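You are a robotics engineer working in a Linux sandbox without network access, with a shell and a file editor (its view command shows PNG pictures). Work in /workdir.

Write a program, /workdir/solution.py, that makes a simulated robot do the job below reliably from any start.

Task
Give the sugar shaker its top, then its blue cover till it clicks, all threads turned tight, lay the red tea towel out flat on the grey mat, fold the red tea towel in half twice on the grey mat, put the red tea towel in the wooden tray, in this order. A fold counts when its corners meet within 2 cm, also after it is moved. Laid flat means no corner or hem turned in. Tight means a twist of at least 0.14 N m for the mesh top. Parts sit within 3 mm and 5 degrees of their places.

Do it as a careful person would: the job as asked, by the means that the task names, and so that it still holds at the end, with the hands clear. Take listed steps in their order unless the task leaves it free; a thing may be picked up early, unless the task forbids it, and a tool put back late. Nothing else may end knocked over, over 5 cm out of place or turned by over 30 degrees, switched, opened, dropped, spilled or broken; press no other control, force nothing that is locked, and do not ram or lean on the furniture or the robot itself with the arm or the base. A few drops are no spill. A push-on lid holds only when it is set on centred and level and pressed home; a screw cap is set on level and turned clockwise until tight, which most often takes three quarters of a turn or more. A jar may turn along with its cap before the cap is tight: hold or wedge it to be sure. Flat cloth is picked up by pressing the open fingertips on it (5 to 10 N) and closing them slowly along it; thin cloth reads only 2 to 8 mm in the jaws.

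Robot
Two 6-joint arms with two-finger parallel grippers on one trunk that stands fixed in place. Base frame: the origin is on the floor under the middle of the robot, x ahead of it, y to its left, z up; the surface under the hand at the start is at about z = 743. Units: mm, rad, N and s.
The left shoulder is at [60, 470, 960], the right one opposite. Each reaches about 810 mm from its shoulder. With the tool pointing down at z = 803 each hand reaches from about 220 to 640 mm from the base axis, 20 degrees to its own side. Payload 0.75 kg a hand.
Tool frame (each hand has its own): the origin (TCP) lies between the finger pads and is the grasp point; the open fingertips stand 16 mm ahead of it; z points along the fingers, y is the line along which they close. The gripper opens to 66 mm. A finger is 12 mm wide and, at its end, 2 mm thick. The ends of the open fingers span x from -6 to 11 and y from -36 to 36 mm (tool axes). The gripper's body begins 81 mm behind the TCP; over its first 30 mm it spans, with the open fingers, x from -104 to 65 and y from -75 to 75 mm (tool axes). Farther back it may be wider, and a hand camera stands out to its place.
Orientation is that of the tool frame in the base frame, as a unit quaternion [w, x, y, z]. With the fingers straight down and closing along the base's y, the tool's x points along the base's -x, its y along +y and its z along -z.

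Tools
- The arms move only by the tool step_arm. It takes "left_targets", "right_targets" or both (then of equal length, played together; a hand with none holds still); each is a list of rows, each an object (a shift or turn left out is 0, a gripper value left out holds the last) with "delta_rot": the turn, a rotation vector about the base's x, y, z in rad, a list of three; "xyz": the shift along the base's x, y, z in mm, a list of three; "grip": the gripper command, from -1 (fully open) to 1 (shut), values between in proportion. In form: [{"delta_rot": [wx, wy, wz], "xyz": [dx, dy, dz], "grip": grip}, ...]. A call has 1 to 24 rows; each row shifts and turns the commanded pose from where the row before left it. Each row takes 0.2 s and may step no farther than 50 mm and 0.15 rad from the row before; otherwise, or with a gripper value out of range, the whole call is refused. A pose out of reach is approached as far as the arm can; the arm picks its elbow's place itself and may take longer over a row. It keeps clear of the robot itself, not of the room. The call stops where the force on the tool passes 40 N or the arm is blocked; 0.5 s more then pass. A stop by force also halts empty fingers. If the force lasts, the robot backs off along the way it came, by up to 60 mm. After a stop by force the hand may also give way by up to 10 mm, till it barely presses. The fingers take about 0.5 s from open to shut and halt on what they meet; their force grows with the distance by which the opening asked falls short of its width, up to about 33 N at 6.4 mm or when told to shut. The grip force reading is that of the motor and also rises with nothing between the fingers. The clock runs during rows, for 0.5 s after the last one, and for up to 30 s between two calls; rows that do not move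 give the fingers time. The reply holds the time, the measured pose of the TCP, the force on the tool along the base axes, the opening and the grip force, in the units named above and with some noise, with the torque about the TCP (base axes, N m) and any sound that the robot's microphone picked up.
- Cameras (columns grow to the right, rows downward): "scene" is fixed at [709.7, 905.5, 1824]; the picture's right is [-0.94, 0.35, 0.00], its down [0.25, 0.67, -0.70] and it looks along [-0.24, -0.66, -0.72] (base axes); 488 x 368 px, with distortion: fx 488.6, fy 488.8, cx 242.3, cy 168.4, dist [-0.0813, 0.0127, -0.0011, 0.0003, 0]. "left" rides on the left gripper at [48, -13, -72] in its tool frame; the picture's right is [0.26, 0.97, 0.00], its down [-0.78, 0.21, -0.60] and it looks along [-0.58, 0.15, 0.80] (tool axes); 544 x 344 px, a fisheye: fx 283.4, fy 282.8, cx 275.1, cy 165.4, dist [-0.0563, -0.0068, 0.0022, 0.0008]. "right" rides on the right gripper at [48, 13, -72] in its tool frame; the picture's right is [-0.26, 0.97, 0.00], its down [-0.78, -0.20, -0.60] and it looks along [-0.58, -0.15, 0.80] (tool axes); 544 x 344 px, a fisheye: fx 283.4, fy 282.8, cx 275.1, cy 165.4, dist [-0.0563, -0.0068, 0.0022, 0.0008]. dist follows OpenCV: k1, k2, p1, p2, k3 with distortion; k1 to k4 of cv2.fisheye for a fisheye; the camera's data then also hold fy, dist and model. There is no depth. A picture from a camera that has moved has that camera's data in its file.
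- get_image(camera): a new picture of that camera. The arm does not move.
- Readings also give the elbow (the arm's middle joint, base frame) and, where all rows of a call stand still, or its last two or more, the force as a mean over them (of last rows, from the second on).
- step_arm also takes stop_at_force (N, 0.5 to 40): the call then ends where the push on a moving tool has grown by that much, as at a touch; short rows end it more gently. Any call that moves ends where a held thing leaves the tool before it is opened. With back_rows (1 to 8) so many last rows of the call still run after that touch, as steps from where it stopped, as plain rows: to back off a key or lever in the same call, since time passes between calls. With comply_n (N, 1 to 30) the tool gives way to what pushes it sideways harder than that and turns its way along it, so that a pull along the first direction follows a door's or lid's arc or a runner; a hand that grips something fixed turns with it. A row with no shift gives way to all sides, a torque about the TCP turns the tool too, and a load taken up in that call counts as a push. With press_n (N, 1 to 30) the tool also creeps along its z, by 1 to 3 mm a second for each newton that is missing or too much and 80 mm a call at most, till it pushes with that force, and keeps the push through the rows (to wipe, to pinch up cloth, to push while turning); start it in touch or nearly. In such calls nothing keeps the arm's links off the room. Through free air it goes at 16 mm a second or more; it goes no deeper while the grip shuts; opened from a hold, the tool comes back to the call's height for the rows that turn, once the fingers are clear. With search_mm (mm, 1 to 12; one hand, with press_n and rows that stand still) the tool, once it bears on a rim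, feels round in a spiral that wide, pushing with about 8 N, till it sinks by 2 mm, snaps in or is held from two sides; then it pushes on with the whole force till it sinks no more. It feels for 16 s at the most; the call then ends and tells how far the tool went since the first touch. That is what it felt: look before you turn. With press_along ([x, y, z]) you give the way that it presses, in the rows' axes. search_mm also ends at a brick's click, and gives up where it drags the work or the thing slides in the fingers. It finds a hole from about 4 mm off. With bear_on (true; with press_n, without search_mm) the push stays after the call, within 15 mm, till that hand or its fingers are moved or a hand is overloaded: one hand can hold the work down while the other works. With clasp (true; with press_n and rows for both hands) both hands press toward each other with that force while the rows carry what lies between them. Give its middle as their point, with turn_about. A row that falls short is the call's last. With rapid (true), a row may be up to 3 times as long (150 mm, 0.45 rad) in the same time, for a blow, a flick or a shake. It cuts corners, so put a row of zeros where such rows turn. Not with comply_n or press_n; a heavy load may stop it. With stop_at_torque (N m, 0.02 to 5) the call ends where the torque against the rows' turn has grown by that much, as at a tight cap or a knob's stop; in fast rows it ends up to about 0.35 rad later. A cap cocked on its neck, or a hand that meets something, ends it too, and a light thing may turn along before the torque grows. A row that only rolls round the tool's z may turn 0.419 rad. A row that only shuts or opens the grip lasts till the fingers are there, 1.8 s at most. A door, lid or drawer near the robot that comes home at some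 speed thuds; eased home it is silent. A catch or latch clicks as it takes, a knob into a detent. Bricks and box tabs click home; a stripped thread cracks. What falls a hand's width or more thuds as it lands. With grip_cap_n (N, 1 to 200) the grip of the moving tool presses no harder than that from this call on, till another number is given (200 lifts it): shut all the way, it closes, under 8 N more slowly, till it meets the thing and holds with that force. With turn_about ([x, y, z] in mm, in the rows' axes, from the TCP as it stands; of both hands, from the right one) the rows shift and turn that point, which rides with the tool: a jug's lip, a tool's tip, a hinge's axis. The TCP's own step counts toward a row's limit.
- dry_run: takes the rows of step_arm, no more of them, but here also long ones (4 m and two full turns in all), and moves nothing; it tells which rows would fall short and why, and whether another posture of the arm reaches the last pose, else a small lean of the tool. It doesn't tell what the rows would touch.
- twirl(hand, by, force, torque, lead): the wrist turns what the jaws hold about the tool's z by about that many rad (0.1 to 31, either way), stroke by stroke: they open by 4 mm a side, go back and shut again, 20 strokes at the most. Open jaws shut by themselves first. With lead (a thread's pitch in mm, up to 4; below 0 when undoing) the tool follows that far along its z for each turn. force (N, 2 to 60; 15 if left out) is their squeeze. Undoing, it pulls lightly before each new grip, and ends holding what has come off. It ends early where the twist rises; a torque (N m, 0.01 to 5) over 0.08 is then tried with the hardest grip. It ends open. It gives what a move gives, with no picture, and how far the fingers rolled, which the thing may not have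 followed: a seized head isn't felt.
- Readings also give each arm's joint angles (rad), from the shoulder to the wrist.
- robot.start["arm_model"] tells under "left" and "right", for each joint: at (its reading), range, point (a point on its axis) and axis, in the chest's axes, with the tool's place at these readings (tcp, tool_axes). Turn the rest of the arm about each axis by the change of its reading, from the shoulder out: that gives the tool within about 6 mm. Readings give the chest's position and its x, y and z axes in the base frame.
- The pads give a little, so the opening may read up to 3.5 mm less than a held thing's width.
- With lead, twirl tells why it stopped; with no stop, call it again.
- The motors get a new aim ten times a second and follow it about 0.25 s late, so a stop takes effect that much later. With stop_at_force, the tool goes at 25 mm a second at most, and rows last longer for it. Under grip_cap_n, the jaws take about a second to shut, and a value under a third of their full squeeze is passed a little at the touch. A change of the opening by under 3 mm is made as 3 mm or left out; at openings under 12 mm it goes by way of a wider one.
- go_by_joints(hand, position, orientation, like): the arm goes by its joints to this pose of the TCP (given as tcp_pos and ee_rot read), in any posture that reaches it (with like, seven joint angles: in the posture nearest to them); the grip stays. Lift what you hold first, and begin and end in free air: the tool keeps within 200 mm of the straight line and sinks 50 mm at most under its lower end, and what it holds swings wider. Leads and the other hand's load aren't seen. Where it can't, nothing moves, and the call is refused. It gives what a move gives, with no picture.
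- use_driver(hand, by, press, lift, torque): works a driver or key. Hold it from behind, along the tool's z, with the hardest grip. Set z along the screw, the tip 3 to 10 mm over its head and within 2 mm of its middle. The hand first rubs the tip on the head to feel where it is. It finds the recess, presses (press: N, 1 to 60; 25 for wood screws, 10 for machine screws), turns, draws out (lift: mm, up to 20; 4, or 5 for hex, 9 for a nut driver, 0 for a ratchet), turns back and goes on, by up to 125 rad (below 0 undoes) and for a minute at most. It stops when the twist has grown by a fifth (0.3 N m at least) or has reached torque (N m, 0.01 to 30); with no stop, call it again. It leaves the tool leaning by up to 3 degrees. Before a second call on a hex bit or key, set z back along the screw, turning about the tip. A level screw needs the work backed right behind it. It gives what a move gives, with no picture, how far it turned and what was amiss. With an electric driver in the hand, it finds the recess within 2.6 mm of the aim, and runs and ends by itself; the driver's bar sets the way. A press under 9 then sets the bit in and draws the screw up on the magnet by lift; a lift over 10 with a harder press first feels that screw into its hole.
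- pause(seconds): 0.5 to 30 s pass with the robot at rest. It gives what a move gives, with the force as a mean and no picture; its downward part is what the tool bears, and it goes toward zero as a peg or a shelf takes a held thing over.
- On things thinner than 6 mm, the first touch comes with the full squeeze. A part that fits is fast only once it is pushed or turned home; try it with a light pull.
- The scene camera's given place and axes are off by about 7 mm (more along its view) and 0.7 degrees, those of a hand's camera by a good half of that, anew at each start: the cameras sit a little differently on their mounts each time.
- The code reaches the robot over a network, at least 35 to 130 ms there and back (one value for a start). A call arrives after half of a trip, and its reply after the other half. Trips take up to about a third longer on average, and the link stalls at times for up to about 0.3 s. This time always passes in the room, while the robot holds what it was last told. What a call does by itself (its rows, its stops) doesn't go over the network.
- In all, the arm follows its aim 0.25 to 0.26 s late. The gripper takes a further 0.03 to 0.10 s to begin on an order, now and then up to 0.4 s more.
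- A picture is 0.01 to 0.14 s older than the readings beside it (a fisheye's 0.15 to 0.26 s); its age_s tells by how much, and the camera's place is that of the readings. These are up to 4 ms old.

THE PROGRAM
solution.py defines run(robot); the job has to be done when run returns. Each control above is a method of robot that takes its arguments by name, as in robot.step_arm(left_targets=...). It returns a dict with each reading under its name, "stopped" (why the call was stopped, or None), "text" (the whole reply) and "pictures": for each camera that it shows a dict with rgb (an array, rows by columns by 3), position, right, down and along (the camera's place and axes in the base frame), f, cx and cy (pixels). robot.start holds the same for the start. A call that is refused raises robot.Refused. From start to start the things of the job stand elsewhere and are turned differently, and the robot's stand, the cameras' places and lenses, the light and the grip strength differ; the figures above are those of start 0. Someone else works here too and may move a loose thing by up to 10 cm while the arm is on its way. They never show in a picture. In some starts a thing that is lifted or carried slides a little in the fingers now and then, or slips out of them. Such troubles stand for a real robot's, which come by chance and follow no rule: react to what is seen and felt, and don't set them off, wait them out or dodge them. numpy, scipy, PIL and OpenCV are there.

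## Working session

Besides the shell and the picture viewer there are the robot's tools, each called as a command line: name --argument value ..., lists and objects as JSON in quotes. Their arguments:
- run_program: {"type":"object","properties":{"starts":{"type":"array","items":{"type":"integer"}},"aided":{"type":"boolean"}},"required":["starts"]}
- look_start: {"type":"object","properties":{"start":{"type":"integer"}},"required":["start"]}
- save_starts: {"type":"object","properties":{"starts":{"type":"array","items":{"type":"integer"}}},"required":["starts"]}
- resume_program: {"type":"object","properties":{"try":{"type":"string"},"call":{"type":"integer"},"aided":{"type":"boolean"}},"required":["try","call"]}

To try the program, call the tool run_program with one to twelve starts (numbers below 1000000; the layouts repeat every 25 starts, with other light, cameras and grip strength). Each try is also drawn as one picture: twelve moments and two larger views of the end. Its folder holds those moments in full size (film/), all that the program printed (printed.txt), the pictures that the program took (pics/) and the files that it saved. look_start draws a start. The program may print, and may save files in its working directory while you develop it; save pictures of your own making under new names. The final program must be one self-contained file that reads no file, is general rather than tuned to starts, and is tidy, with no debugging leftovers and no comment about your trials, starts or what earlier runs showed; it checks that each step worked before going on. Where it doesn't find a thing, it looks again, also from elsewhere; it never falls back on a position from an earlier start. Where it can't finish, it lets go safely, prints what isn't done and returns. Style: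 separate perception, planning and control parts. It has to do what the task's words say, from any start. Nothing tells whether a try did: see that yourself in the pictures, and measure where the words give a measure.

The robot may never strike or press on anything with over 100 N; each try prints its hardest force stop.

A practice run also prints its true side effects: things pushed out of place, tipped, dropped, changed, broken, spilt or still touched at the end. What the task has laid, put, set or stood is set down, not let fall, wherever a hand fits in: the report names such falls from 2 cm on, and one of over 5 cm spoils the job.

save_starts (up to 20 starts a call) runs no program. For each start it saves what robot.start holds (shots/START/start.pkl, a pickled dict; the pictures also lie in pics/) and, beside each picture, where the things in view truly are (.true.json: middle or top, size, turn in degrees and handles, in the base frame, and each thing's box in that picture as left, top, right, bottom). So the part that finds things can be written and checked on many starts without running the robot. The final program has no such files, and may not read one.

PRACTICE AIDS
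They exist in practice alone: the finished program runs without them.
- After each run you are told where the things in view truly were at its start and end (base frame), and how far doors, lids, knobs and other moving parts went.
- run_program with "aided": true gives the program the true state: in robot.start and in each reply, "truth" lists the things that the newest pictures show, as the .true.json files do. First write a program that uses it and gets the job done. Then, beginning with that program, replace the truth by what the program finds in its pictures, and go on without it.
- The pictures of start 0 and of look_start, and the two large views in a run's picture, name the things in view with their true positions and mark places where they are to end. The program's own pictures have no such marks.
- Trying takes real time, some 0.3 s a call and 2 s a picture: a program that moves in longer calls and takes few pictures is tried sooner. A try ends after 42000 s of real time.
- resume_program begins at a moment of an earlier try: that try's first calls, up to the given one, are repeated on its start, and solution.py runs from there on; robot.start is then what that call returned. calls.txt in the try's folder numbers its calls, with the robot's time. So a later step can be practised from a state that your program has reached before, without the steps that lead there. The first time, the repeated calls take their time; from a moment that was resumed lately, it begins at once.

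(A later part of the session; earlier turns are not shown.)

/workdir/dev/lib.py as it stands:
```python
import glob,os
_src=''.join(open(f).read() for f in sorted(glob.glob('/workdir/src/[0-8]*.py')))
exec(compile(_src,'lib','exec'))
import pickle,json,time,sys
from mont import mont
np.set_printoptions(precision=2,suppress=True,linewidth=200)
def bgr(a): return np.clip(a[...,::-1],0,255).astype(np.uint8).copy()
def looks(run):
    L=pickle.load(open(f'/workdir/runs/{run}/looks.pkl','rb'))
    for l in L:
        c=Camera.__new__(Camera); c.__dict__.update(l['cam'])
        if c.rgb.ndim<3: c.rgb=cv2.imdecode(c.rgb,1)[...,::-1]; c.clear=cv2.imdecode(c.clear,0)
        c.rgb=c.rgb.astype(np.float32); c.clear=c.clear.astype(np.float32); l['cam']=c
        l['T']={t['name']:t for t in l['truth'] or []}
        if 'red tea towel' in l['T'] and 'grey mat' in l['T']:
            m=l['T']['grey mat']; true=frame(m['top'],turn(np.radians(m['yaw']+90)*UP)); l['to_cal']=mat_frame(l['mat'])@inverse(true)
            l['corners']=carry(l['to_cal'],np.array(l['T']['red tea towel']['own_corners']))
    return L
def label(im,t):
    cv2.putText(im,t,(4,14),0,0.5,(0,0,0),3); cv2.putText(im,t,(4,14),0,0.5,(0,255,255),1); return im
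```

```bash
cd /workdir && cat src/00_head.py src/50_control.py src/68_cloth.py
```

```text
"""Assemble the sugar shaker, then spread, fold and put away the red tea towel."""
import collections
import contextlib
import copy
import itertools
import re

import cv2
import numpy as np
from scipy.optimize import least_squares
from scipy.spatial.transform import Rotation

HANDS = ("left", "right")
SIDE = {"left": 1.0, "right": -1.0}
LEFT, UP = np.eye(3)[1:]

# Sizes of the things and heights of the surfaces, in mm.
TABLE_Z = 740.0
MAT_Z = 743.0
MAT_SIZE = np.array([350.0, 480.0])
TABLE_AREA = (220.0, 860.0, -720.0, 700.0)
TOWEL_SIZE = np.array([280.0, 410.0])
PLAID_PERIOD = 39.0
TRAY_SIZE = np.array([280.0, 220.0])
TRAY_FLOOR_Z = 745.0
TRAY_RIM_Z = 765.0

# The hand, in the tool's frame: the point between the fingertips, one finger from its inner face outward,
# and balls (centre and radius) that enclose the whole.
TIP = np.array([3.0, 0.0, 15.0])
FINGER_HULL = np.array([[-3, -1, 15], [10, -1, 15], [10, 3, 15], [-3, 3, 15], [-10, -1, -60], [22, -1, -55],
                        [24, 14, -25], [28, 26, -45], [30, 29, -70], [-10, -1, -80]], float)
HAND_BALLS = np.array([[0, 25, -5, 28], [0, -25, -5, 28], [0, 35, -45, 38], [0, -35, -45, 38], [0, 45, -95, 48],
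                       [0, -45, -95, 48], [-75, 0, -105, 52], [50, 0, -85, 42], [0, 0, -150, 60]], float)


class Failure(Exception):
    """A step could not be finished."""


# ======================================================================================
# Geometry
# ======================================================================================

def turn(vector):
    return cv2.Rodrigues(np.asarray(vector, float))[0]


def turn_vector(matrix):
    return Rotation.from_matrix(matrix).as_rotvec()


def unit(vector):
    vector = np.asarray(vector, float)
    return vector / np.maximum(np.linalg.norm(vector, axis=-1, keepdims=True), 1e-9)


def length(vector):
    return np.linalg.norm(vector, axis=-1)


def heading(vector):
    return float(np.arctan2(vector[1], vector[0]))


def level_direction(angle):
    return np.array([np.cos(angle), np.sin(angle), 0.0])


def wrap(angle):
    return (angle + np.pi) % (2 * np.pi) - np.pi


def at_height(point, z):
    return np.array([point[0], point[1], z], float)


def frame(position, axes=np.eye(3)):
    pose = np.eye(4)
    pose[:3, :3] = axes
    pose[:3, 3] = position
    return pose


def inverse(pose):
    return frame(-pose[:3, :3].T @ pose[:3, 3], pose[:3, :3].T)


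def carry(pose, points):
    return np.asarray(points, float) @ pose[:3, :3].T + pose[:3, 3]


def shifted(pose, shift):
    return frame(pose[:3, 3] + shift, pose[:3, :3])


def blend(start, end, share):
    axes = turn(share * turn_vector(end[:3, :3] @ start[:3, :3].T)) @ start[:3, :3]
    return frame(start[:3, 3] + share * (end[:3, 3] - start[:3, 3]), axes)


def pose_gap(start, end):
    """Distance and angle between two poses."""
    return length(end[:3, 3] - start[:3, 3]), length(turn_vector(end[:3, :3] @ start[:3, :3].T))


def tool_pose(position, azimuth, lean=0.0, roll=0.0):
    """The fingers point down, lean toward the azimuth and close across it."""
    axes = turn(azimuth * UP) @ turn([0, -lean, 0]) @ np.diag([-1.0, 1.0, -1.0]) @ turn(roll * UP)
    return frame(position, axes)


def tip_pose(tip, axes):
    """The pose with these axes that puts the fingertips at a point."""
    return frame(np.asarray(tip, float) - axes[:3, :3] @ TIP, axes[:3, :3])


def other(hand):
    return HANDS[1 - HANDS.index(hand)]


class Chain:
    """Kinematics of one arm."""

    JOINTS = [0, 1, 3, 4, 5, 6]
    STRAIGHTEST_ELBOW = 0.45

    def __init__(self, model, chest):
        self.home = np.array(model["at"])[self.JOINTS]
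        self.points = np.array(model["point"])[self.JOINTS] + chest
        self.axes = unit(np.array(model["axis"])[self.JOINTS])
        self.limits = np.array(model["range"])[self.JOINTS].T
        self.limits[0, 2] = self.STRAIGHTEST_ELBOW
        tool_axes = Rotation.from_matrix(np.array(model["tool_axes"]).T).as_matrix()
        self.tool = frame(np.array(model["tcp"]) + chest, tool_axes)
        self.shoulder = self.points[1]

    def links(self, joints):
        """The tool's pose and, for each joint, its axis and a point on it."""
        pose, axes, points = np.eye(4), [], []
        for axis, point, angle in zip(self.axes, self.points, joints - self.home):
            axes.append(pose[:3, :3] @ axis)
            points.append(carry(pose, point))
            rotation = turn(axis * angle)
            pose = pose @ frame(point - rotation @ point, rotation)
        return pose @ self.tool, np.array(axes), np.array(points)

    def pose(self, joints):
        return self.links(joints)[0]

    def solve(self, goal, joints):
        """Joint angles near the given ones that reach the goal, and the miss in mm."""
        for _ in range(40):
            pose, axes, points = self.links(joints)
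            error = np.r_[goal[:3, 3] - pose[:3, 3], 200 * turn_vector(goal[:3, :3] @ pose[:3, :3].T)]
            if length(error) < 0.05:
                break
            jacobian = np.hstack([np.cross(axes, pose[:3, 3] - points), 200 * axes])
            step = np.linalg.solve(jacobian @ jacobian.T + 25 * np.eye(6), jacobian @ error)
            joints = np.clip(joints + step * min(1.0, 0.4 / np.abs(step).max()), *self.limits)
        return joints, length(error)


# ======================================================================================
# Control
# ======================================================================================

OPEN, SHUT = -1.0, 1.0
FULL_OPENING = 66.0
ROW_TIME = 0.2
PRESS_LEAD = 10.0


def grip_for(opening):
    return float(np.clip(1 - 2 * opening / FULL_OPENING, OPEN, SHUT))


def read_pose(reply, hand):
    w, x, y, z = reply[hand + "_ee_rot"]
    return frame(reply[hand + "_tcp_pos"], Rotation.from_quat([x, y, z, w]).as_matrix())


class Arm:
    """One arm: its true pose, and commands that make up for its joints' friction and sag."""

    def __init__(self, hand, calibration):
        self.hand, self.calibration, self.chain = hand, calibration, calibration.chains[hand]
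        self.lead = np.zeros(6)
        self.joints = None
        self.hold = None

    def read(self, reply):
        self.joints = np.array(reply[self.hand + "_joint angles"])[Chain.JOINTS]
        self.reading = read_pose(reply, self.hand)
        self.opening = reply[self.hand + "_grip_width"]
        self.squeeze = reply[self.hand + "_grasp_force"]
        self.moment = np.array(reply[self.hand + "_moment"])

    @property
    def pose(self):
        return self.calibration.correction(self.hand, self.joints) @ self.reading

    @property
    def position(self):
        return self.pose[:3, 3]

    @property
    def tip(self):
        return carry(self.pose, TIP)

    def balls(self):
        """Centres and radii of balls that together enclose the arm."""
        joints = self.chain.links(self.joints + self.calibration.offsets[self.hand])[2]
        links = np.vstack([np.linspace(joints[1], joints[2], 7), np.linspace(joints[2], joints[4], 7)])
        return (np.vstack([links, carry(self.pose, HAND_BALLS[:, :3])]),
                np.r_[np.full(7, 65.0), np.full(7, 50.0), HAND_BALLS[:, 3]])

    def bearing(self, point):
        """The direction from this arm's shoulder to a point."""
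        return heading(np.asarray(point)[:2] - self.chain.shoulder[:2])

    def distance(self, point):
        return length(np.asarray(point)[:2] - self.chain.shoulder[:2])

    def joints_for(self, goal):
        """Joint angles for a pose in the usual posture, and the miss in mm."""
        waist = self.chain.home[0] + self.chain.axes[0, 2] * wrap(self.bearing(goal[:3, 3])
                                                                  - self.bearing(self.chain.points[4]))
        return self.chain.solve(goal, np.array([waist, 0.4, 1.5, 0.0, 1.1, 0.0]))

    def reaches(self, goal):
        joints, miss = self.joints_for(goal)
        return miss < 0.5 and joints[1] < 1.14 and joints[2] > 0.6 and abs(joints[5]) < 2.9

    def leaned(self, tip, axes):
        """The pose with the fingertips at a point, leaned outward from these axes as far as the reach asks."""
        hinge = np.cross(level_direction(self.bearing(tip)), UP)
        for lean in np.arange(0.0, 1.7, 0.05):
            pose = tip_pose(tip, turn(hinge * lean) @ axes[:3, :3])
            if self.reaches(pose):
                return pose
        raise Failure(f"a place is out of the {self.hand} arm's reach")

    def friction_and_sag(self, joints):
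        radius = self.distance(self.chain.links(joints)[2][4])
        return (np.array([0.0025, 0.008 + 2.3e-5 * radius, 0.007, 0.0015, 0.003, 0.002]),
                np.array([0.0, 0.004 - 3.7e-5 * radius, -0.005, 0.0, 0.0, 0.0]))

    def rebase(self, push):
        """Notes that the robot has set its commanded pose this far beyond the measured one."""
        command = self.chain.solve(shifted(self.chain.pose(self.joints), push), self.joints)[0]
        self.lead = command - self.joints - self.friction_and_sag(self.joints)[1]

    def rows(self, poses):
        """The shifts and turns, one for each pose, that take the tool through these true poses."""
        offsets = self.calibration.offsets[self.hand]
        joints, lead = self.joints, self.lead
        aim = self.chain.pose(joints + lead + self.friction_and_sag(joints)[1])
        steps = []
        for pose in poses:
            wanted = self.chain.solve(pose, joints + offsets)[0] - offsets
            friction, sag = self.friction_and_sag(wanted)
            lead = np.clip(lead + (wanted - joints) * np.maximum(friction / 0.002, 1.0), -friction, friction)
            command = self.chain.pose(wanted + lead + sag)
            steps.append(np.r_[command[:3, 3] - aim[:3, 3], turn_vector(command[:3, :3] @ aim[:3, :3].T)])
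            joints, aim = wanted, command
        self.plan = (self.joints, joints, lead)
        return np.array(steps)

    def review(self):
        """Updates the joints' lead after the planned rows have run."""
        before, wanted, lead = self.plan
        friction = self.friction_and_sag(wanted)[0]
        moved = self.joints - before
        sliding = (np.abs(moved) > 0.004) & (moved * lead > 0)
        self.lead = np.where(sliding, np.sign(lead) * friction,
                             np.clip(lead + wanted - self.joints, -friction, friction))


class Rig:
    """Both arms and the cameras, in true base coordinates."""

    def __init__(self, robot):
        self.robot, start = robot, robot.start
        chest = np.array(start["chest position"])
        chains = {hand: Chain(start["arm_model"][hand], chest) for hand in HANDS}
        seats = {hand: inverse(read_pose(start, hand)) @ Camera(start["pictures"][hand]).pose for hand in HANDS}
        self.calibration = Calibration(chains, seats)
        self.arms = {hand: Arm(hand, self.calibration) for hand in HANDS}
        self.steady = True
        self.clicked = False
        self.note(start)

    def call(self, control, **arguments):
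        try:
            return getattr(self.robot, control)(**arguments)
        except self.robot.Refused as refusal:
            raise Failure(f"the robot refused a call: {refusal}") from refusal

    def note(self, reply):
        self.clicked |= any(line.startswith("heard") and ("snap" in line or "click" in line)
                            for line in reply.get("text", "").splitlines())
        for arm in self.arms.values():
            arm.read(reply)
        return reply

    def pause(self, seconds=0.5):
        self.steady = True
        return self.note(self.call("pause", seconds=seconds))

    def shot(self, name):
        """An uncorrected picture with the joint angles that go with it."""
        if not self.steady:
            self.pause()
        camera = Camera(self.call("get_image", camera=name)["pictures"][name])
        if name == "scene":
            return name, camera, None
        camera.mask_fingers(camera.pose @ inverse(self.calibration.seat(name)), self.arms[name].opening)
        return name, camera, self.arms[name].joints

    def look(self, name, hide_arms=True):
        camera = self.calibration.corrected(*self.shot(name))
        for hand in HANDS:
            if hide_arms and hand != name:
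                camera.mask_balls(*self.arms[hand].balls())
        return camera

    def send(self, rows, **options):
        """Plays rows (lists of dicts by hand) in as many calls as needed; ends at a stop."""
        count = len(next(iter(rows.values())))
        self.steady = False
        for first in range(0, count, 24):
            targets = {hand + "_targets": part[first:first + 24] for hand, part in rows.items()}
            reply = self.note(self.call("step_arm", **targets, **options))
            if reply["stopped"]:
                break
        for arm in (self.arms[hand] for hand in rows):
            if reply["stopped"]:
                arm.rebase(np.zeros(3))
            elif "press_n" in options:
                arm.rebase(PRESS_LEAD * unit(options.get("press_along", arm.reading[:3, 2])))
        return reply

    def move(self, goals, speed=200.0, grip=None, rest=0, **options):
        """Moves hands in straight lines to a pose each, or through equally long lists of poses."""
        routes = {hand: [self.arms[hand].pose] + (goal if isinstance(goal, list) else [goal])
                  for hand, goal in goals.items()}
        poses = {hand: [] for hand in routes}
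        for leg in range(1, len(next(iter(routes.values())))):
            gaps = np.array([pose_gap(route[leg - 1], route[leg]) for route in routes.values()]).max(0)
            count = max(1, int(np.ceil(max(gaps[0] / (speed * ROW_TIME), gaps[1] / min(0.13, speed / 600)) - 0.1)))
            for hand, route in routes.items():
                poses[hand] += [blend(route[leg - 1], route[leg], (k + 1) / count) for k in range(count)]
        steps = {hand: self.arms[hand].rows(part) for hand, part in poses.items()}
        sizes = np.max([np.maximum(length(part[:, :3]) / 49.0, length(part[:, 3:]) / 0.147)
                        for part in steps.values()], axis=0)
        rows = {hand: [] for hand in steps}
        for hand, part in steps.items():
            for step, pieces in zip(part, np.maximum(np.ceil(sizes), 1).astype(int)):
                rows[hand] += [{"xyz": (step[:3] / pieces).tolist(), "delta_rot": (step[3:] / pieces).tolist()}] * pieces
            rows[hand] += [{"xyz": [0.0, 0.0, 0.0]}] * rest
            if grip is not None:
                rows[hand] = [dict(row, grip=grip) for row in rows[hand]]
        reply = self.send(rows, **options)
        for hand in routes:
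            if not reply["stopped"] and "press_n" not in options:
                self.arms[hand].review()
        self.steady = rest >= 2 and not reply["stopped"]
        return reply

    def settle(self, goals, tolerance=1.5, speed=200.0, grip=None):
        """Moves hands to poses and corrects what is left of the way; gives the largest miss in mm."""
        for attempt in range(4):
            self.move(goals, speed=speed if attempt == 0 else 50.0, grip=grip, rest=2)
            gaps = {hand: pose_gap(self.arms[hand].pose, goal[-1] if isinstance(goal, list) else goal)
                    for hand, goal in goals.items()}
            misses = {hand: max(gap[0], 100 * gap[1]) for hand, gap in gaps.items()}
            goals = {hand: goal[-1] if isinstance(goal, list) else goal
                     for hand, goal in goals.items() if misses[hand] > tolerance}
            if not goals:
                break
        return max(misses.values())

    def roll(self, hand, angle, step=0.4, **options):
        """Turns a tool about its own axis; positive is clockwise as the hand sees it."""
        count = max(1, int(np.ceil(abs(angle) / step)))
        row = {"delta_rot": (self.arms[hand].reading[:3, 2] * angle / count).tolist()}
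        return self.send({hand: [row] * count}, **options)

    def untangle(self, hand, pose):
        """Takes an arm in free air to a pose by its joints, which restores the usual posture."""
        arm = self.arms[hand]
        x, y, z, w = Rotation.from_matrix(pose[:3, :3]).as_quat()
        like = np.insert(arm.joints_for(pose)[0], 2, 0.0)
        self.note(self.call("go_by_joints", hand=hand, position=pose[:3, 3].tolist(), orientation=[w, x, y, z],
                            like=like.tolist()))
        self.steady = False
        arm.rebase(np.zeros(3))

    def hold_still(self, hands, grips, **options):
        """Rows without a shift, one for each grip value (None keeps the grip)."""
        rows = [{"xyz": [0.0, 0.0, 0.0]} if grip is None else {"grip": grip} for grip in grips]
        return self.send({hand: rows for hand in hands}, **options)

# ======================================================================================
# Planning: handling cloth
# ======================================================================================

PINCH_FORCE = 7.0
FIRM_GRIP = 14.0
THINNEST_GRIP, THICKEST_GRIP = 0.05, 25.0
DOWN = [0.0, 0.0, -1.0]


def holds_cloth(arm):
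    return THINNEST_GRIP < arm.opening < THICKEST_GRIP


def through(*stations):
    return {hand: [station[hand] for station in stations] for hand in stations[0]}


def pinch_pose(arm, point, closing):
    """Both fingertips on the table round a point, closing along a heading; None if out of reach."""
    azimuth = min(closing + np.pi / 2, closing - np.pi / 2, key=lambda angle: abs(wrap(angle - arm.bearing(point))))
    for lean in np.arange(0.0, 0.85, 0.05):
        pose = tip_pose(at_height(point, MAT_Z + 2), tool_pose(np.zeros(3), azimuth, lean))
        if arm.reaches(pose) and arm.reaches(shifted(pose, 50 * UP)):
            return pose
    return None


def pinch_inside(cloth, arm, opening):
    """The pinch nearest to the middle of the towel that has both fingertips well on the cloth."""
    closing = arm.bearing(cloth.centre) + np.pi / 2
    offsets = np.mgrid[-90:91:3.0, -90:91:3.0].reshape(2, -1).T
    pads = np.array(list(itertools.product((-opening / 2, 0, opening / 2), (-4, 4))))
    depth = cloth.depth(cloth.centre + offsets[:, None] + pads @ turn(closing * UP)[:2, :2].T).min(1)
    return pinch_pose(arm, cloth.centre + offsets[np.argmin(length(offsets) + 5 * np.clip(12 - depth, 0, None))], closing)


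def press_through(rig, rows, force):
    """Plays rows while pressing down, and goes on where cloth that shifts between the closing fingers ends a call."""
    while all(rows.values()):
        stop = re.search(r"row (\d+).*left the tool", rig.send(rows, press_n=force, press_along=DOWN)["stopped"] or "")
        if stop is None:
            break
        rows = {hand: part[max(int(stop[1]), 1):] for hand, part in rows.items()}


def slide_fingers(rig, shifts, start, end, force, count=10):
    """Changes the opening slowly while the fingertips press down and each hand makes its shift."""
    openings = np.linspace(start, end, count + 1)[1:]
    press_through(rig, {hand: [{"xyz": (shift / count + 0.001 * UP).tolist(), "grip": grip_for(opening)} for opening in openings]
                        + [{"xyz": [0.0, 0.0, 0.0]}] * 2 for hand, shift in shifts.items()}, force)


def touch_down(rig, poses, opening, force):
    """Sets the fingertips on the cloth and presses."""
    rig.move({hand: shifted(pose, 50 * UP) for hand, pose in poses.items()}, grip=grip_for(opening))
    rig.settle({hand: shifted(pose, 15 * UP) for hand, pose in poses.items()}, tolerance=2.5, speed=120.0)
    rig.move(poses, speed=60.0)
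    rig.hold_still(list(poses), [None] * 3, press_n=force, press_along=DOWN)


def pinch(rig, poses, opening, force=PINCH_FORCE, shifts=None):
    """Presses the open fingertips on the cloth and closes them slowly along it; lets go again unless all hands hold it."""
    hands = list(poses)
    if any(pose is None for pose in poses.values()):
        return False
    touch_down(rig, poses, opening, force)
    slide_fingers(rig, shifts or dict.fromkeys(hands, np.zeros(3)), opening, 0.0, force)
    for arm in [rig.arms[hand] for hand in hands] * 2:
        if arm.squeeze < FIRM_GRIP:
            rig.hold_still([arm.hand], [grip_for(arm.opening + 4), SHUT, None])
    held = all(holds_cloth(rig.arms[hand]) for hand in hands)
    if not held:
        let_go(rig, hands, opening)
    return held


def carry_cloth(rig, goals, holding, speed=170.0, **options):
    """A move that fails if one of the holding hands loses the towel."""
    stopped = rig.move(goals, speed=speed, **options)["stopped"]
    if not all(holds_cloth(rig.arms[hand]) for hand in holding):
        raise Failure("the towel slipped out of the fingers")
    if stopped:
        rig.move({hand: goal[-1] if isinstance(goal, list) else goal for hand, goal in goals.items()}, speed=speed)


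def lifted(rig, hands, height):
    return {hand: rig.arms[hand].leaned(rig.arms[hand].tip + height * UP, rig.arms[hand].pose) for hand in hands}


def let_go(rig, hands, opening):
    rig.hold_still(hands, [grip_for(opening)])
    rig.move(lifted(rig, hands, 80.0), speed=120.0)
```

```bash
cd /workdir && dev/lr.sh; cat dev/v62.py dev/lr.sh
```

```text
/workdir/runs/101_start254/
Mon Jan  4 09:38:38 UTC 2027
[21 268s] >> < pinch True aim [array([296, -37, 745]), array([550, -51, 745])] lean [0.1, 0.45] l:w2.2 tip[297 -38 746] c0@186 r:w2.3 tip[555 -49 748] c2@186
[21 268s] >> span 258.8663220188733
[24 275s] >> REL hang [201, 91, 770] [[-8, 1, 2], [21, -284, -5], [12, -284, -5]] s 286.6 [(2.0, 31), (2.3, 26)]
[27 281s] >> REL laid [299, 80, 744] [[-2, -2, 5], [22, -286, 0], [13, -288, 2]] s 288.3 [(2.0, 31), (2.3, 26)]
[31 289s] >> REL free [299, 80, 744] [[-3, -1, 5], [21, -286, 0], [12, -288, 2]] s 288.3 [(15.8, 0), (16.4, 0)]
[38 298s] >> HALF [[502.0, 84.0], [514.0, -190.0], [298.0, 78.0], [312.0, -208.0]]
[49 319s] >> < pinch True aim [array([318, -64, 745]), array([495, -53, 745])] lean [0.55, 0.1] l:w2.3 tip[324 -75 752] c1@126 r:w3.8 tip[503 -48 746] c2@230
[51 319s] >> REL pinched [295, 50, 744] [[-2, -3, 5], [52, -266, 0], [33, -250, 0]] s 271.0 [(2.3, 30), (3.8, 20)]
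[55 321s] >> REL tent [302, 60, 744] [[-2, -2, 6], [31, -275, 0], [-1, -232, 0]] s 276.7 [(2.3, 31), (3.8, 20)]
[64 333s] >> REL again [282, 34, 744] [[-3, -12, 3], [52, -246, 0], [25, -218, 0]] s 251.4 [(3.1, 22), (3.8, 20)]
[64 333s] >> span 175.08332501399408
[67 340s] >> REL hang [535, 1, 744] [[16, 88, 63], [-87, -56, 0], [8, 68, 28]] s 187.9 [(3.1, 23), (3.6, 20)]
[71 346s] >> REL laid [524, -65, 748] [[-121, 157, -4], [-132, 25, -4], [-89, 140, -4]] s 198.3 [(3.4, 24), (3.8, 19)]
[75 355s] >> REL free [525, -64, 748] [[-119, 156, -3], [-133, 24, -4], [-94, 141, -4]] s 196.2 [(16.4, 0), (15.7, 0)]
0 scene start;1 left survey;2 right survey;3 left survey;4 right survey;5 scene truth;6 scene hang;7 scene laid;8 scene free;9 left survey;10 right survey;11 left survey;12 right survey;13 scene truth;14 left pinched;15 right pinched;16 left tent;17 right tent;18 left again;19 right again;20 scene hang;21 scene laid;22 scene free;23 right survey;24 right survey;
from lib import *
ims=[]
for a in sys.argv[3:]:
    run,idx=a.split(':'); L=looks(run)
    for i in map(int,idx.split(',')):
        ims.append(label(bgr(L[i]['cam'].rgb),f"{run} {i} {L[i]['tag']}"))
mont(ims,'/workdir/view/a.png',int(sys.argv[1]),float(sys.argv[2]))
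#!/bin/bash
d=$(ls -dt /workdir/runs/*/ | head -1); echo $d; date; grep '>>\|Error\|Failure' $d/log.txt | cut -c1-${1:-230}; grep -o '[a-z]* hand out of reach.*' $d/log.txt | cut -c1-170 | grep -v 'joint 6' | head -${2:-4}; grep ' look ' $d/log.txt | awk '{print $4,$5,$6}' | tr '\n' ';' | cut -c1-${3:-900}
```

View /workdir/runs/101_start254/film.png

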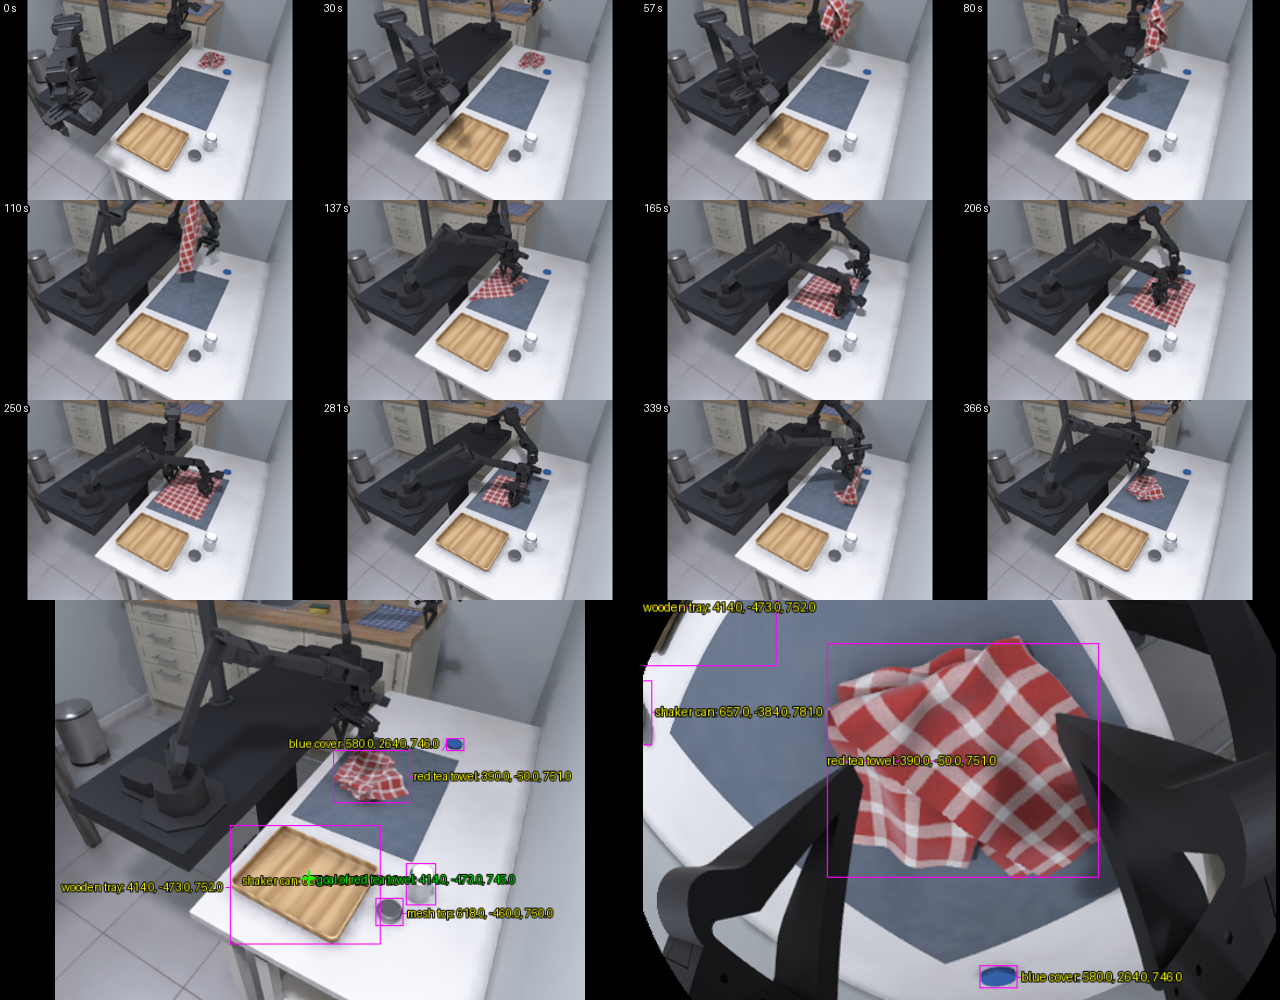

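```bash
cd /workdir/dev && python3 v62.py 3 1.0 101_start254:8,9,12,14,16,18,15,17,20 && grep -n "step_arm" ../runs/101_start254/log.txt | sed -n 1,5p; sed -n '/HALF/,/again/p' ../runs/101_start254/log.txt | cut -c1-260 | head -50
```

```text
4:[3 240s]    . step_arm  [9, 9] 1.5s l p[509.8, 163.7, 890.9] F[-10.4, 7.0, -1.4] M[-0.16, -0.07, -0.03] w65.9 g0.0 r p[506.7, -235.2, 898.0] F[-8.3, -4.2, -0.5] M[0.0, 0.03, 0.03] w65.9 g0.1 
7:[6 242s]    . step_arm  [9, 9] 1.4s l p[278.2, 149.8, 901.3] F[4.9, -5.3, -0.1] M[0.12, 0.07, -0.01] w65.9 g0.1 r p[272.0, -227.5, 897.9] F[6.3, 6.3, -1.2] M[-0.14, 0.12, 0.02] w65.9 g0.1 
10:[9 245s]    . step_arm  [10, 10] 1.6s l p[301.4, 48.9, 889.2] F[-3.6, 8.2, -0.3] M[-0.16, 0.0, 0.0] w65.9 g0.0 r p[545.6, -138.3, 892.0] F[-8.3, -7.5, -0.4] M[0.13, -0.05, 0.04] w65.9 g0.0 
11:[10 246s]    . step_arm  [3, 3] 0.7s l p[303.2, -32.6, 811.1] F[-4.4, 9.4, -0.3] M[-0.1, -0.13, -0.05] w45.7 g0.0 r p[547.6, -52.3, 804.7] F[-10.8, -11.1, 0.6] M[0.06, -0.09, 0.04] w45.9 g0.2 
12:[11 248s]    . step_arm  [4, 4] 0.8s l p[300.0, -41.0, 775.5] F[-4.0, 10.3, 1.4] M[0.17, -0.01, 0.04] w45.7 g0.1 r p[549.7, -45.8, 778.3] F[-3.4, -3.5, 3.5] M[-0.1, 0.11, -0.05] w45.9 g0.0 
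[38 298s] >> HALF [[502.0, 84.0], [514.0, -190.0], [298.0, 78.0], [312.0, -208.0]]
[39 301s]    . step_arm  [11, 11] 2.1s l p[313.2, 25.2, 886.2] F[-2.5, 7.7, 0.3] M[-0.14, 0.06, -0.03] w65.7 g0.0 r p[497.0, -141.4, 886.7] F[-8.4, -5.8, -0.1] M[0.09, -0.08, 0.01] w65.9 g0.0 
[40 302s]    . step_arm  [3, 3] 0.8s l p[314.0, -65.4, 808.0] F[-2.3, 9.9, 1.6] M[-0.09, -0.09, -0.06] w51.7 g0.0 r p[499.2, -49.5, 809.8] F[-11.6, -11.5, 0.3] M[0.09, -0.09, 0.06] w51.8 g0.1 
[41 303s]    . step_arm  [4, 4] 2.0s l p[312.0, -69.8, 774.8] F[-3.4, 10.0, 2.7] M[0.15, 0.01, 0.11] w51.7 g0.0 r p[499.6, -48.5, 775.7] F[-0.8, -1.4, 1.5] M[-0.15, 0.09, 0.0] w51.8 g0.0 
[42 304s]    . step_arm  [3] 3.4s l p[314.1, -65.4, 773.9] F[3.1, -13.0, -3.7] M[0.1, 0.07, 0.07] w51.7 g0.0 
[43 305s]    . step_arm  [2, 2] 2.7s l p[315.1, -67.1, 765.6] F[-2.6, 9.8, 3.1] M[0.14, 0.06, 0.08] w51.7 g0.0 r p[500.9, -50.3, 764.6] F[2.8, 2.8, 2.0] M[-0.08, 0.19, -0.1] w51.8 g0.1 
[44 306s]    . step_arm {'press_n': 7.0, 'press_along': [0.0, 0.0, -1.0]} [3, 3] 4.6s l p[316.5, -69.5, 765.3] F[-3.7, 11.4, 9.3] M[0.21, 0.04, 0.11] w51.7 g0.5 r p[501.8, -49.2, 762.8] F[-4.0, -3.0, 9.9] M[-0.24, 0.23, -0.07] w51.8 g0.4 
[45 310s]    . step_arm {'press_n': 7.0, 'press_along': [0.0, 0.0, -1.0]} [12, 12] 17.4s l p[317.4, -72.5, 765.3] F[-0.3, 4.0, 2.5] M[-0.12, 0.08, -0.07] w9.2 g0.1 r p[502.9, -50.7, 762.9] F[-3.9, -3.0, 4.5] M[0.07, -0.05, 0.02] w13.0 g0.1 stopped in row 8 (ri
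[46 317s]    . step_arm {'press_n': 7.0, 'press_along': [0.0, 0.0, -1.0]} [4, 4] 28.0s l p[319.7, -77.6, 766.8] F[-2.7, 9.9, 9.8] M[0.05, 0.05, 0.01] w2.3 g31.2 r p[507.7, -45.7, 763.2] F[2.1, 3.0, 9.6] M[-0.17, 0.25, 0.0] w5.4 g5.3 
[47 318s]    . step_arm  [3] 7.1s r p[507.6, -45.1, 763.1] F[-0.1, 1.9, 8.8] M[-0.2, 0.13, 0.01] w3.8 g20.4 
[48 319s]    . pause {'seconds': 0.5} [] 3.0s l p[319.7, -77.6, 766.8] F[-3.5, 9.3, 9.3] M[0.04, 0.03, 0.01] w2.3 g30.3 r p[507.6, -45.1, 763.1] F[-0.3, 1.9, 9.3] M[-0.17, 0.22, -0.02] w3.8 g20.4 
[49 319s] look 13 scene truth can [657, -384, 781] y-100 t0 | top [618, -460, 750] y-96 t0 | cover [580, 264, 746] y-94 t0 | towel own [[297, 48, 749], [332, -199, 744], [351, -215, 744], [299, 51, 744]] top 765.0 open 0.47
[49 319s] >> < pinch True aim [array([318, -64, 745]), array([495, -53, 745])] lean [0.55, 0.1] l:w2.3 tip[324 -75 752] c1@126 r:w3.8 tip[503 -48 746] c2@230
[50 319s] look 14 left pinched can [657, -384, 781] y-100 t0 | top [618, -460, 750] y-96 t0 | cover [580, 264, 746] y-94 t0 | towel own [[297, 48, 749], [332, -199, 744], [351, -215, 744], [299, 51, 744]] top 765.0 open 0.47
[51 319s] look 15 right pinched can [657, -384, 781] y-100 t0 | top [618, -460, 750] y-96 t0 | cover [580, 264, 746] y-94 t0 | towel own [[297, 48, 749], [332, -199, 744], [351, -215, 744], [299, 51, 744]] top 765.0 open 0.47
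[51 319s] >> REL pinched [295, 50, 744] [[-2, -3, 5], [52, -266, 0], [33, -250, 0]] s 271.0 [(2.3, 30), (3.8, 20)]
[52 320s]    . step_arm  [2, 2] 3.8s l p[312.6, -64.0, 789.8] F[3.6, -11.3, -4.3] M[-0.16, -0.06, -0.09] w2.3 g31.4 r p[496.9, -55.5, 788.5] F[-1.8, -1.3, -4.6] M[0.14, -0.1, -0.03] w3.8 g20.1 
[53 321s]    . pause {'seconds': 0.5} [] 3.1s l p[312.2, -63.5, 789.3] F[3.3, -11.8, -3.4] M[-0.16, -0.06, -0.09] w2.3 g31.1 r p[496.6, -55.8, 789.0] F[-1.8, -2.3, -3.3] M[0.17, -0.11, -0.02] w3.8 g20.2 
[54 321s] look 16 left tent can [657, -384, 781] y-100 t0 | top [618, -460, 750] y-96 t0 | cover [580, 264, 746] y-94 t0 | towel own [[304, 59, 750], [305, -171, 744], [337, -214, 744], [306, 61, 744]] top 790.0 open 0.46
[55 321s] look 17 right tent can [657, -384, 781] y-100 t0 | top [618, -460, 750] y-96 t0 | cover [580, 264, 746] y-94 t0 | towel own [[304, 59, 750], [305, -171, 744], [337, -214, 744], [306, 61, 744]] top 790.0 open 0.46
[55 321s] >> REL tent [302, 60, 744] [[-2, -2, 6], [31, -275, 0], [-1, -232, 0]] s 276.7 [(2.3, 31), (3.8, 20)]
[56 322s]    . step_arm  [2, 2] 3.2s l p[314.0, -68.9, 770.7] F[-2.7, 11.4, 3.2] M[0.15, 0.0, 0.08] w2.3 g30.9 r p[499.7, -48.3, 771.7] F[-11.1, -10.6, 2.0] M[-0.04, 0.08, -0.04] w3.8 g20.3 
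[57 323s]    . step_arm  [1] 3.6s l p[314.6, -69.9, 770.5] F[-1.8, 6.0, 2.5] M[0.14, 0.08, 0.09] w51.8 g0.1 
[58 324s]    . step_arm  [1] 3.1s l p[314.0, -68.7, 764.9] F[0.1, -6.5, 8.9] M[0.08, 0.05, 0.09] w51.8 g0.1 
[59 325s]    . step_arm {'press_n': 5.0, 'press_along': [0.0, 0.0, -1.0]} [3] 5.0s l p[314.0, -68.8, 765.0] F[-0.6, -0.8, 7.6] M[0.02, 0.06, 0.03] w51.7 g0.1 
[60 330s]    . step_arm {'press_n': 5.0, 'press_along': [0.0, 0.0, -1.0]} [12] 15.9s l p[315.1, -67.4, 765.1] F[1.3, -3.9, 8.0] M[0.12, 0.01, 0.08] w3.1 g30.6 
[61 332s]    . step_arm  [3] 11.3s l p[315.8, -67.1, 765.5] F[-1.1, -0.7, 1.2] M[0.09, -0.03, -0.01] w3.1 g22.7 
[62 333s]    . pause {'seconds': 0.5} [] 3.0s l p[315.8, -67.1, 765.5] F[-0.7, -1.5, 0.9] M[0.05, -0.01, -0.02] w3.1 g22.2 r p[499.1, -47.2, 771.1] F[-11.5, -11.2, 2.3] M[0.01, 0.06, -0.02] w3.8 g19.9 
[63 333s] look 18 left again can [657, -384, 781] y-100 t0 | top [618, -460, 750] y-96 t0 | cover [580, 264, 746] y-94 t0 | towel own [[283, 23, 747], [311, -183, 744], [338, -211, 744], [286, 35, 744]] top 772.0 open 0.45
```

View /workdir/view/a.png

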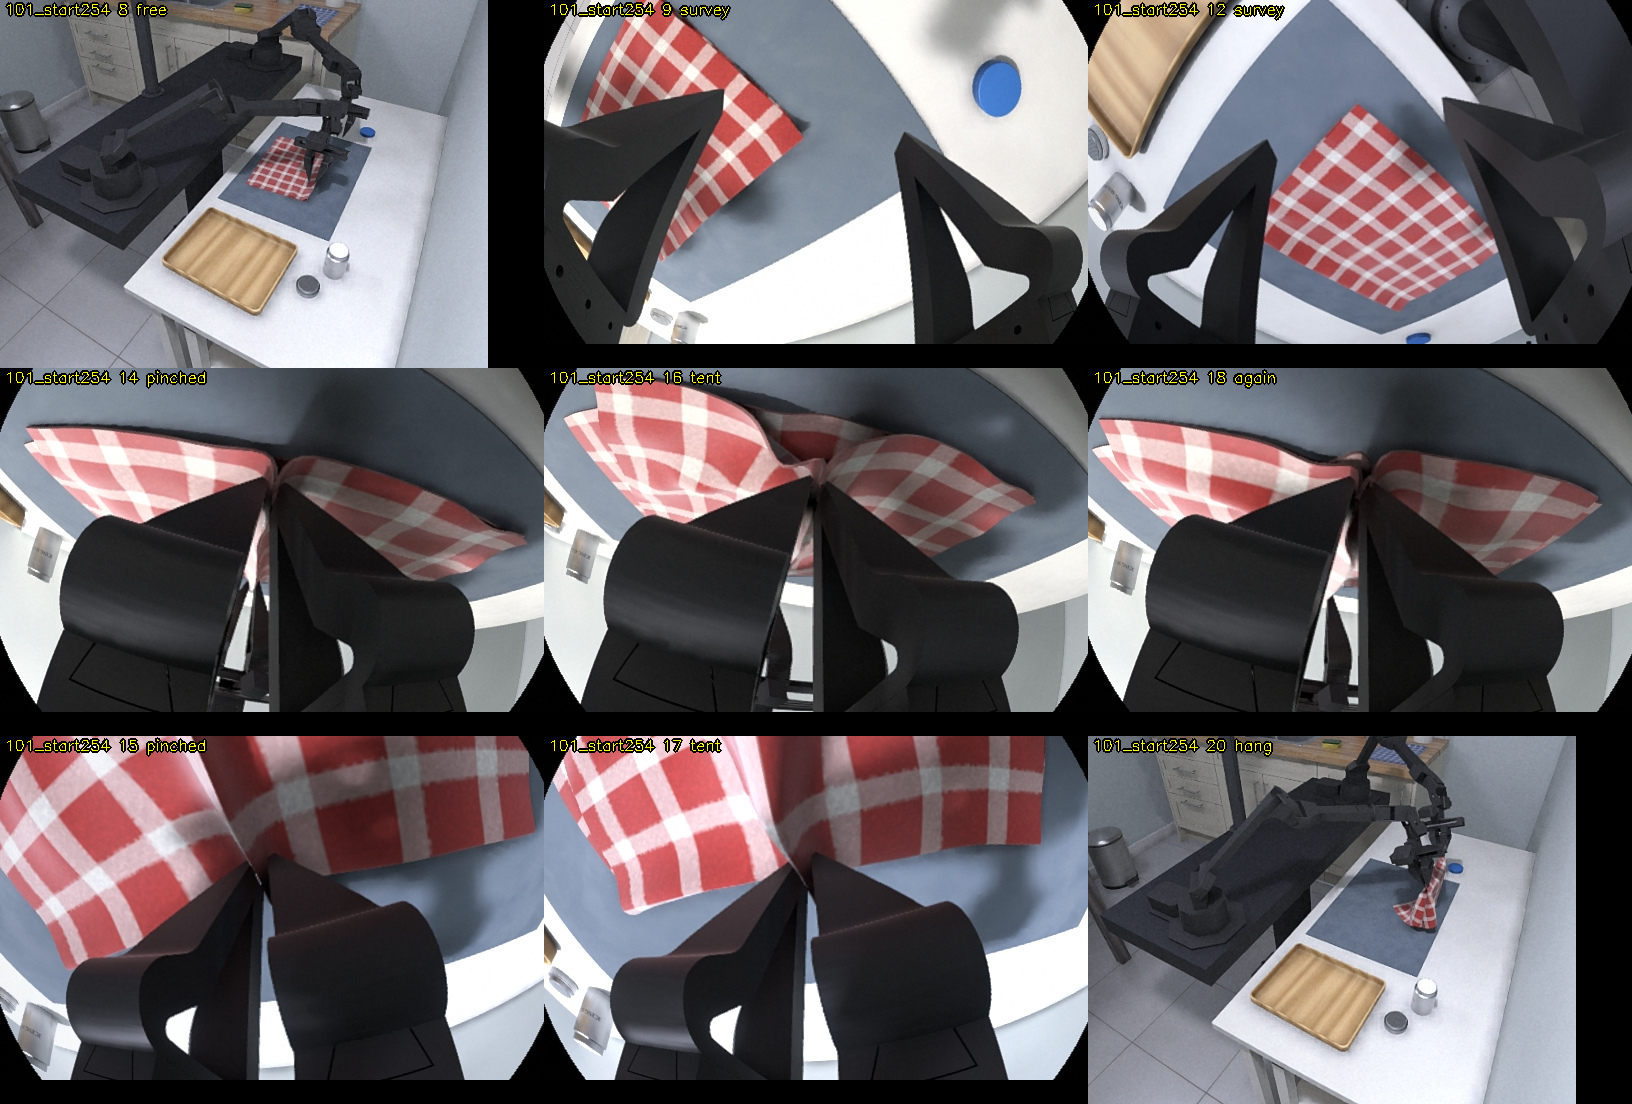

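```bash
cd /workdir && cp dev/src_v15/74_fold.py src/74_fold.py && sed -n 180,192p runs/101_start254/calls.txt | cut -c1-120; cat dev/harness.py dev/hooks.py | head -220; cat dev/build.sh
```

```text
180 288.1 s step_arm
181 289.1 s pause
182 289.2 s get_image
183 292.5 s step_arm
184 295.2 s step_arm
185 295.3 s get_image
186 295.4 s get_image
187 297.6 s step_arm
188 297.6 s get_image
189 297.6 s get_image
190 300.7 s step_arm
191 301.9 s step_arm
192 303.2 s step_arm

# ---------------------------------------------------------------- development harness
import pickle, time, traceback, os, sys
np.set_printoptions(precision=1, suppress=True, linewidth=200)
LOOKS = []
LOGF = open('log.txt', 'w')
STATE = {'truth': None, 'calls': 0, 't': 0.0}
def print(*a): note('>> PRINT', *a)
def note(*a):
    LOGF.write(' '.join(map(str, (f"[{STATE['calls']} {STATE['t']:.0f}s]", *a))) + '\n'); LOGF.flush()
def thing(name):
    return [t for t in STATE['truth'] if t['name'] == name][0]
def brief():
    out = []
    for t in STATE['truth'] or []:
        if t['name'] == 'red tea towel':
            out.append(f"towel own {np.array(t['own_corners']).astype(int).tolist()} top {t['top_z']} open {t['lies_open']}")
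        elif t['name'] in ('shaker can', 'mesh top', 'blue cover'):
            out.append(f"{t['name'].split()[1]} {np.array(t['centre']).astype(int).tolist()} y{t['yaw']:.0f} t{t['tilt']}")
    return ' | '.join(out)
class Spy:
    def __init__(self, robot):
        self._r = robot; self.start = robot.start; self.Refused = robot.Refused
        STATE['truth'] = robot.start.get('truth')
    def __getattr__(self, name):
        f = getattr(self._r, name)
        def call(**kw):
            t0 = time.time()
            r = f(**kw)
            STATE['calls'] += 1; STATE['t'] = r.get('time_s', STATE['t'])
            if r.get('truth'):
                old = {t['name']: t for t in STATE['truth'] or []}; old.update({t['name']: t for t in r['truth']}); STATE['truth'] = list(old.values())
            if name != 'get_image':
                extra = [l for l in r['text'].split('\n') if not l.startswith(('time_s', 'left_', 'right_', 'chest', 'left joints', 'right joints'))]
                opts = {k: v for k, v in kw.items() if not k.endswith('targets')}
                hands = [h for h in HANDS if h + '_targets' in kw or kw.get('hand') == h or name == 'pause']
                note('   .', name, opts or '', [len(kw[k]) for k in kw if k.endswith('targets')], f'{time.time()-t0:.1f}s', *[f"{h[0]} p{r[h+'_tcp_pos']} F{r[h+'_wrist_force']} M{r[h+'_moment']} w{r[h+'_grip_width']} g{r[h+'_grasp_force']}" for h in hands if h+'_tcp_pos' in r], *extra, r['stopped'] and 'STOP:' + r['stopped'] or '')
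            return r
        return call
def caller():
    f = sys._getframe(2)
    while f.f_code.co_name.startswith('<') or f.f_code.co_name in ('look_down', 'look_twice', 'g'): f = f.f_back
    return f.f_code.co_name
_look = Rig.look
def _logged_look(self, name, **kw):
    c = _look(self, name, **kw)
    d = copy.copy(c).__dict__.copy(); d['rgb'] = cv2.imencode('.jpg', c.rgb.astype(np.uint8)[..., ::-1], [1, 96, cv2.IMWRITE_JPEG_SAMPLING_FACTOR, cv2.IMWRITE_JPEG_SAMPLING_FACTOR_444])[1]; d['clear'] = cv2.imencode('.png', (c.clear > 0.5).astype(np.uint8))[1]
    LOOKS.append(dict(name=name, cam=d, truth=STATE['truth'], call=STATE['calls'], tag=STATE.get('tag') or caller(), mat=self.calibration.mat.copy(),
                      poses={h: a.pose for h, a in self.arms.items()}, opening={h: a.opening for h, a in self.arms.items()}))
    note('look', len(LOOKS) - 1, name, LOOKS[-1]['tag'], brief())
    return c
Rig.look = _logged_look
def snap(rig, tag, *names):
    STATE['tag'] = tag
    out = [rig.look(n) for n in names]
    STATE['tag'] = ''
    return out
def save_cal(rig):
    c = rig.calibration
    pickle.dump(dict(start={k: v for k, v in rig.robot.start.items() if k != 'pictures'} | {'pictures': {k: dict(v) for k, v in rig.robot.start['pictures'].items()}},
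                     offsets=c.offsets, mounts=c.mounts, mat=c.mat), open('cal.pkl', 'wb'))
    note('cal', c.mat, c.offsets['left'] * 1000, c.offsets['right'] * 1000, c.mounts['left'][:3], c.mounts['right'][:3])
def resumed(robot, folder):
    d = pickle.load(open(f'/workdir/runs/{folder}/cal.pkl', 'rb'))
    robot.start = d['start']; rig = Rig(robot); c = rig.calibration
    c.offsets, c.mounts, c.mat = d['offsets'], d['mounts'], d['mat']
    r = rig.pause()
    for a in rig.arms.values():
        a.force = np.array(r[a.hand + '_wrist_force'])
        _, axes, points = a.chain.links(a.joints)
        a.lead = np.clip(-np.array([0.008, 0.0125, 0.009, 0, 0.02, 0]) * np.r_[np.cross(axes[:3], points[4] - points[:3]) @ a.force / 1000, axes[3:] @ a.moment], -0.025, 0.025)
    save_cal(rig)
    return rig
def run(robot):
    try:
        experiment(Spy(robot))
    except BaseException as e:
        note(traceback.format_exc()); sys.stdout.write('EXC ' + repr(e)[:200] + '\n')
    finally:
        pickle.dump(LOOKS, open('looks.pkl', 'wb'))
def variant():
    import re
    return int(re.search(r'start(\d+)', os.getcwd()).group(1))
RIG = []
def to_cal(points):
    m = thing('grey mat'); true = frame(m['top'], turn(np.radians(m['yaw'] + 90) * UP))
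    return carry(mat_frame(RIG[-1].calibration.mat) @ inverse(true), points)
_init = Rig.__init__
def _kept(self, robot): _init(self, robot); RIG.append(self)
Rig.__init__ = _kept
def corners():
    return to_cal(np.array(thing('red tea towel')['own_corners'], float))
def cs(): return corners().astype(int).tolist()
def hook(name, after=None):
    f = globals()[name]
    def g(*a, **k):
        try:
            r = f(*a, **k)
        except Failure as e:
            note('>> <', name, 'FAILED', e); raise
        note('>> <', name, after(r, *a) if after else '')
        return r
    globals()[name] = g
def grips(rig, look=True):
    if look and STATE['truth']: snap(rig, 'truth', 'scene')
    out = []
    for h, a in rig.arms.items():
        if a.opening < 30:
            d = length(corners() - a.tip) if STATE['truth'] else np.zeros(1)
            out.append(f"{h[0]}:w{a.opening} tip{a.tip.astype(int)} c{d.argmin()}@{d.min():.0f}")
    return ' '.join(out)
def run_number():
    import re
    return int(re.search(r'/(\d+)_[^/]*$', os.getcwd()).group(1))
def tell(rig, tag, *cams):
    snap(rig, tag, *(cams or ('scene',)))
    t = thing('red tea towel')
    note('>>', tag, cs(), 'top', t['top_z'], 'open', t['lies_open'], grips(rig, False))
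def named_corners():
    c = corners(); m = c.mean(0)
    return {(f, h): int(np.argmax((c - m)[:, 0] * (1 if f == 'far' else -1) + (c - m)[:, 1] * SIDE[h])) for f in ('far', 'near') for h in HANDS}
V = open('/workdir/dev/variant').read().split()
def spread4():
    c = corners(); return max(length(a - b) for a in c for b in c).round(1)
def pairs():
    c = corners(); return (c[0] - c[1]).round().tolist(), (c[3] - c[2]).round().tolist()
def sides():
    c = corners(); return length(c - np.roll(c, -1, 0)).round().astype(int).tolist()
def finger_pose(point, axes, opening):
    s = -np.sign(axes[2, 1]) or 1.0
    return frame(np.asarray(point, float) - axes[:3, :3] @ (TIP + [0, s * opening / 2, 0]), axes[:3, :3])
hook("pinch", lambda r, rig, poses, *a: f"{r} aim {[carry(p, TIP).astype(int) for p in poses.values() if p is not None]} lean {[round(float(np.arccos(-p[2,2])),2) for p in poses.values() if p is not None]} {grips(rig)}")
hook('catch_lowest_corner', lambda r, rig, *a: f"span {r:.0f} {grips(rig)}")
hook('stretch_diagonal'); hook('draw_over_edges')
hook('lay_by_hem', lambda r, rig, end: end)
#!/bin/bash
cd /workdir
if [ -z "$1" ]; then cat src/*.py > solution.py; else cat src/[0-8]*.py dev/harness.py $(for n in "$@"; do echo dev/$n.py; done) > solution.py; fi
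python3 dev/names.py && date
```

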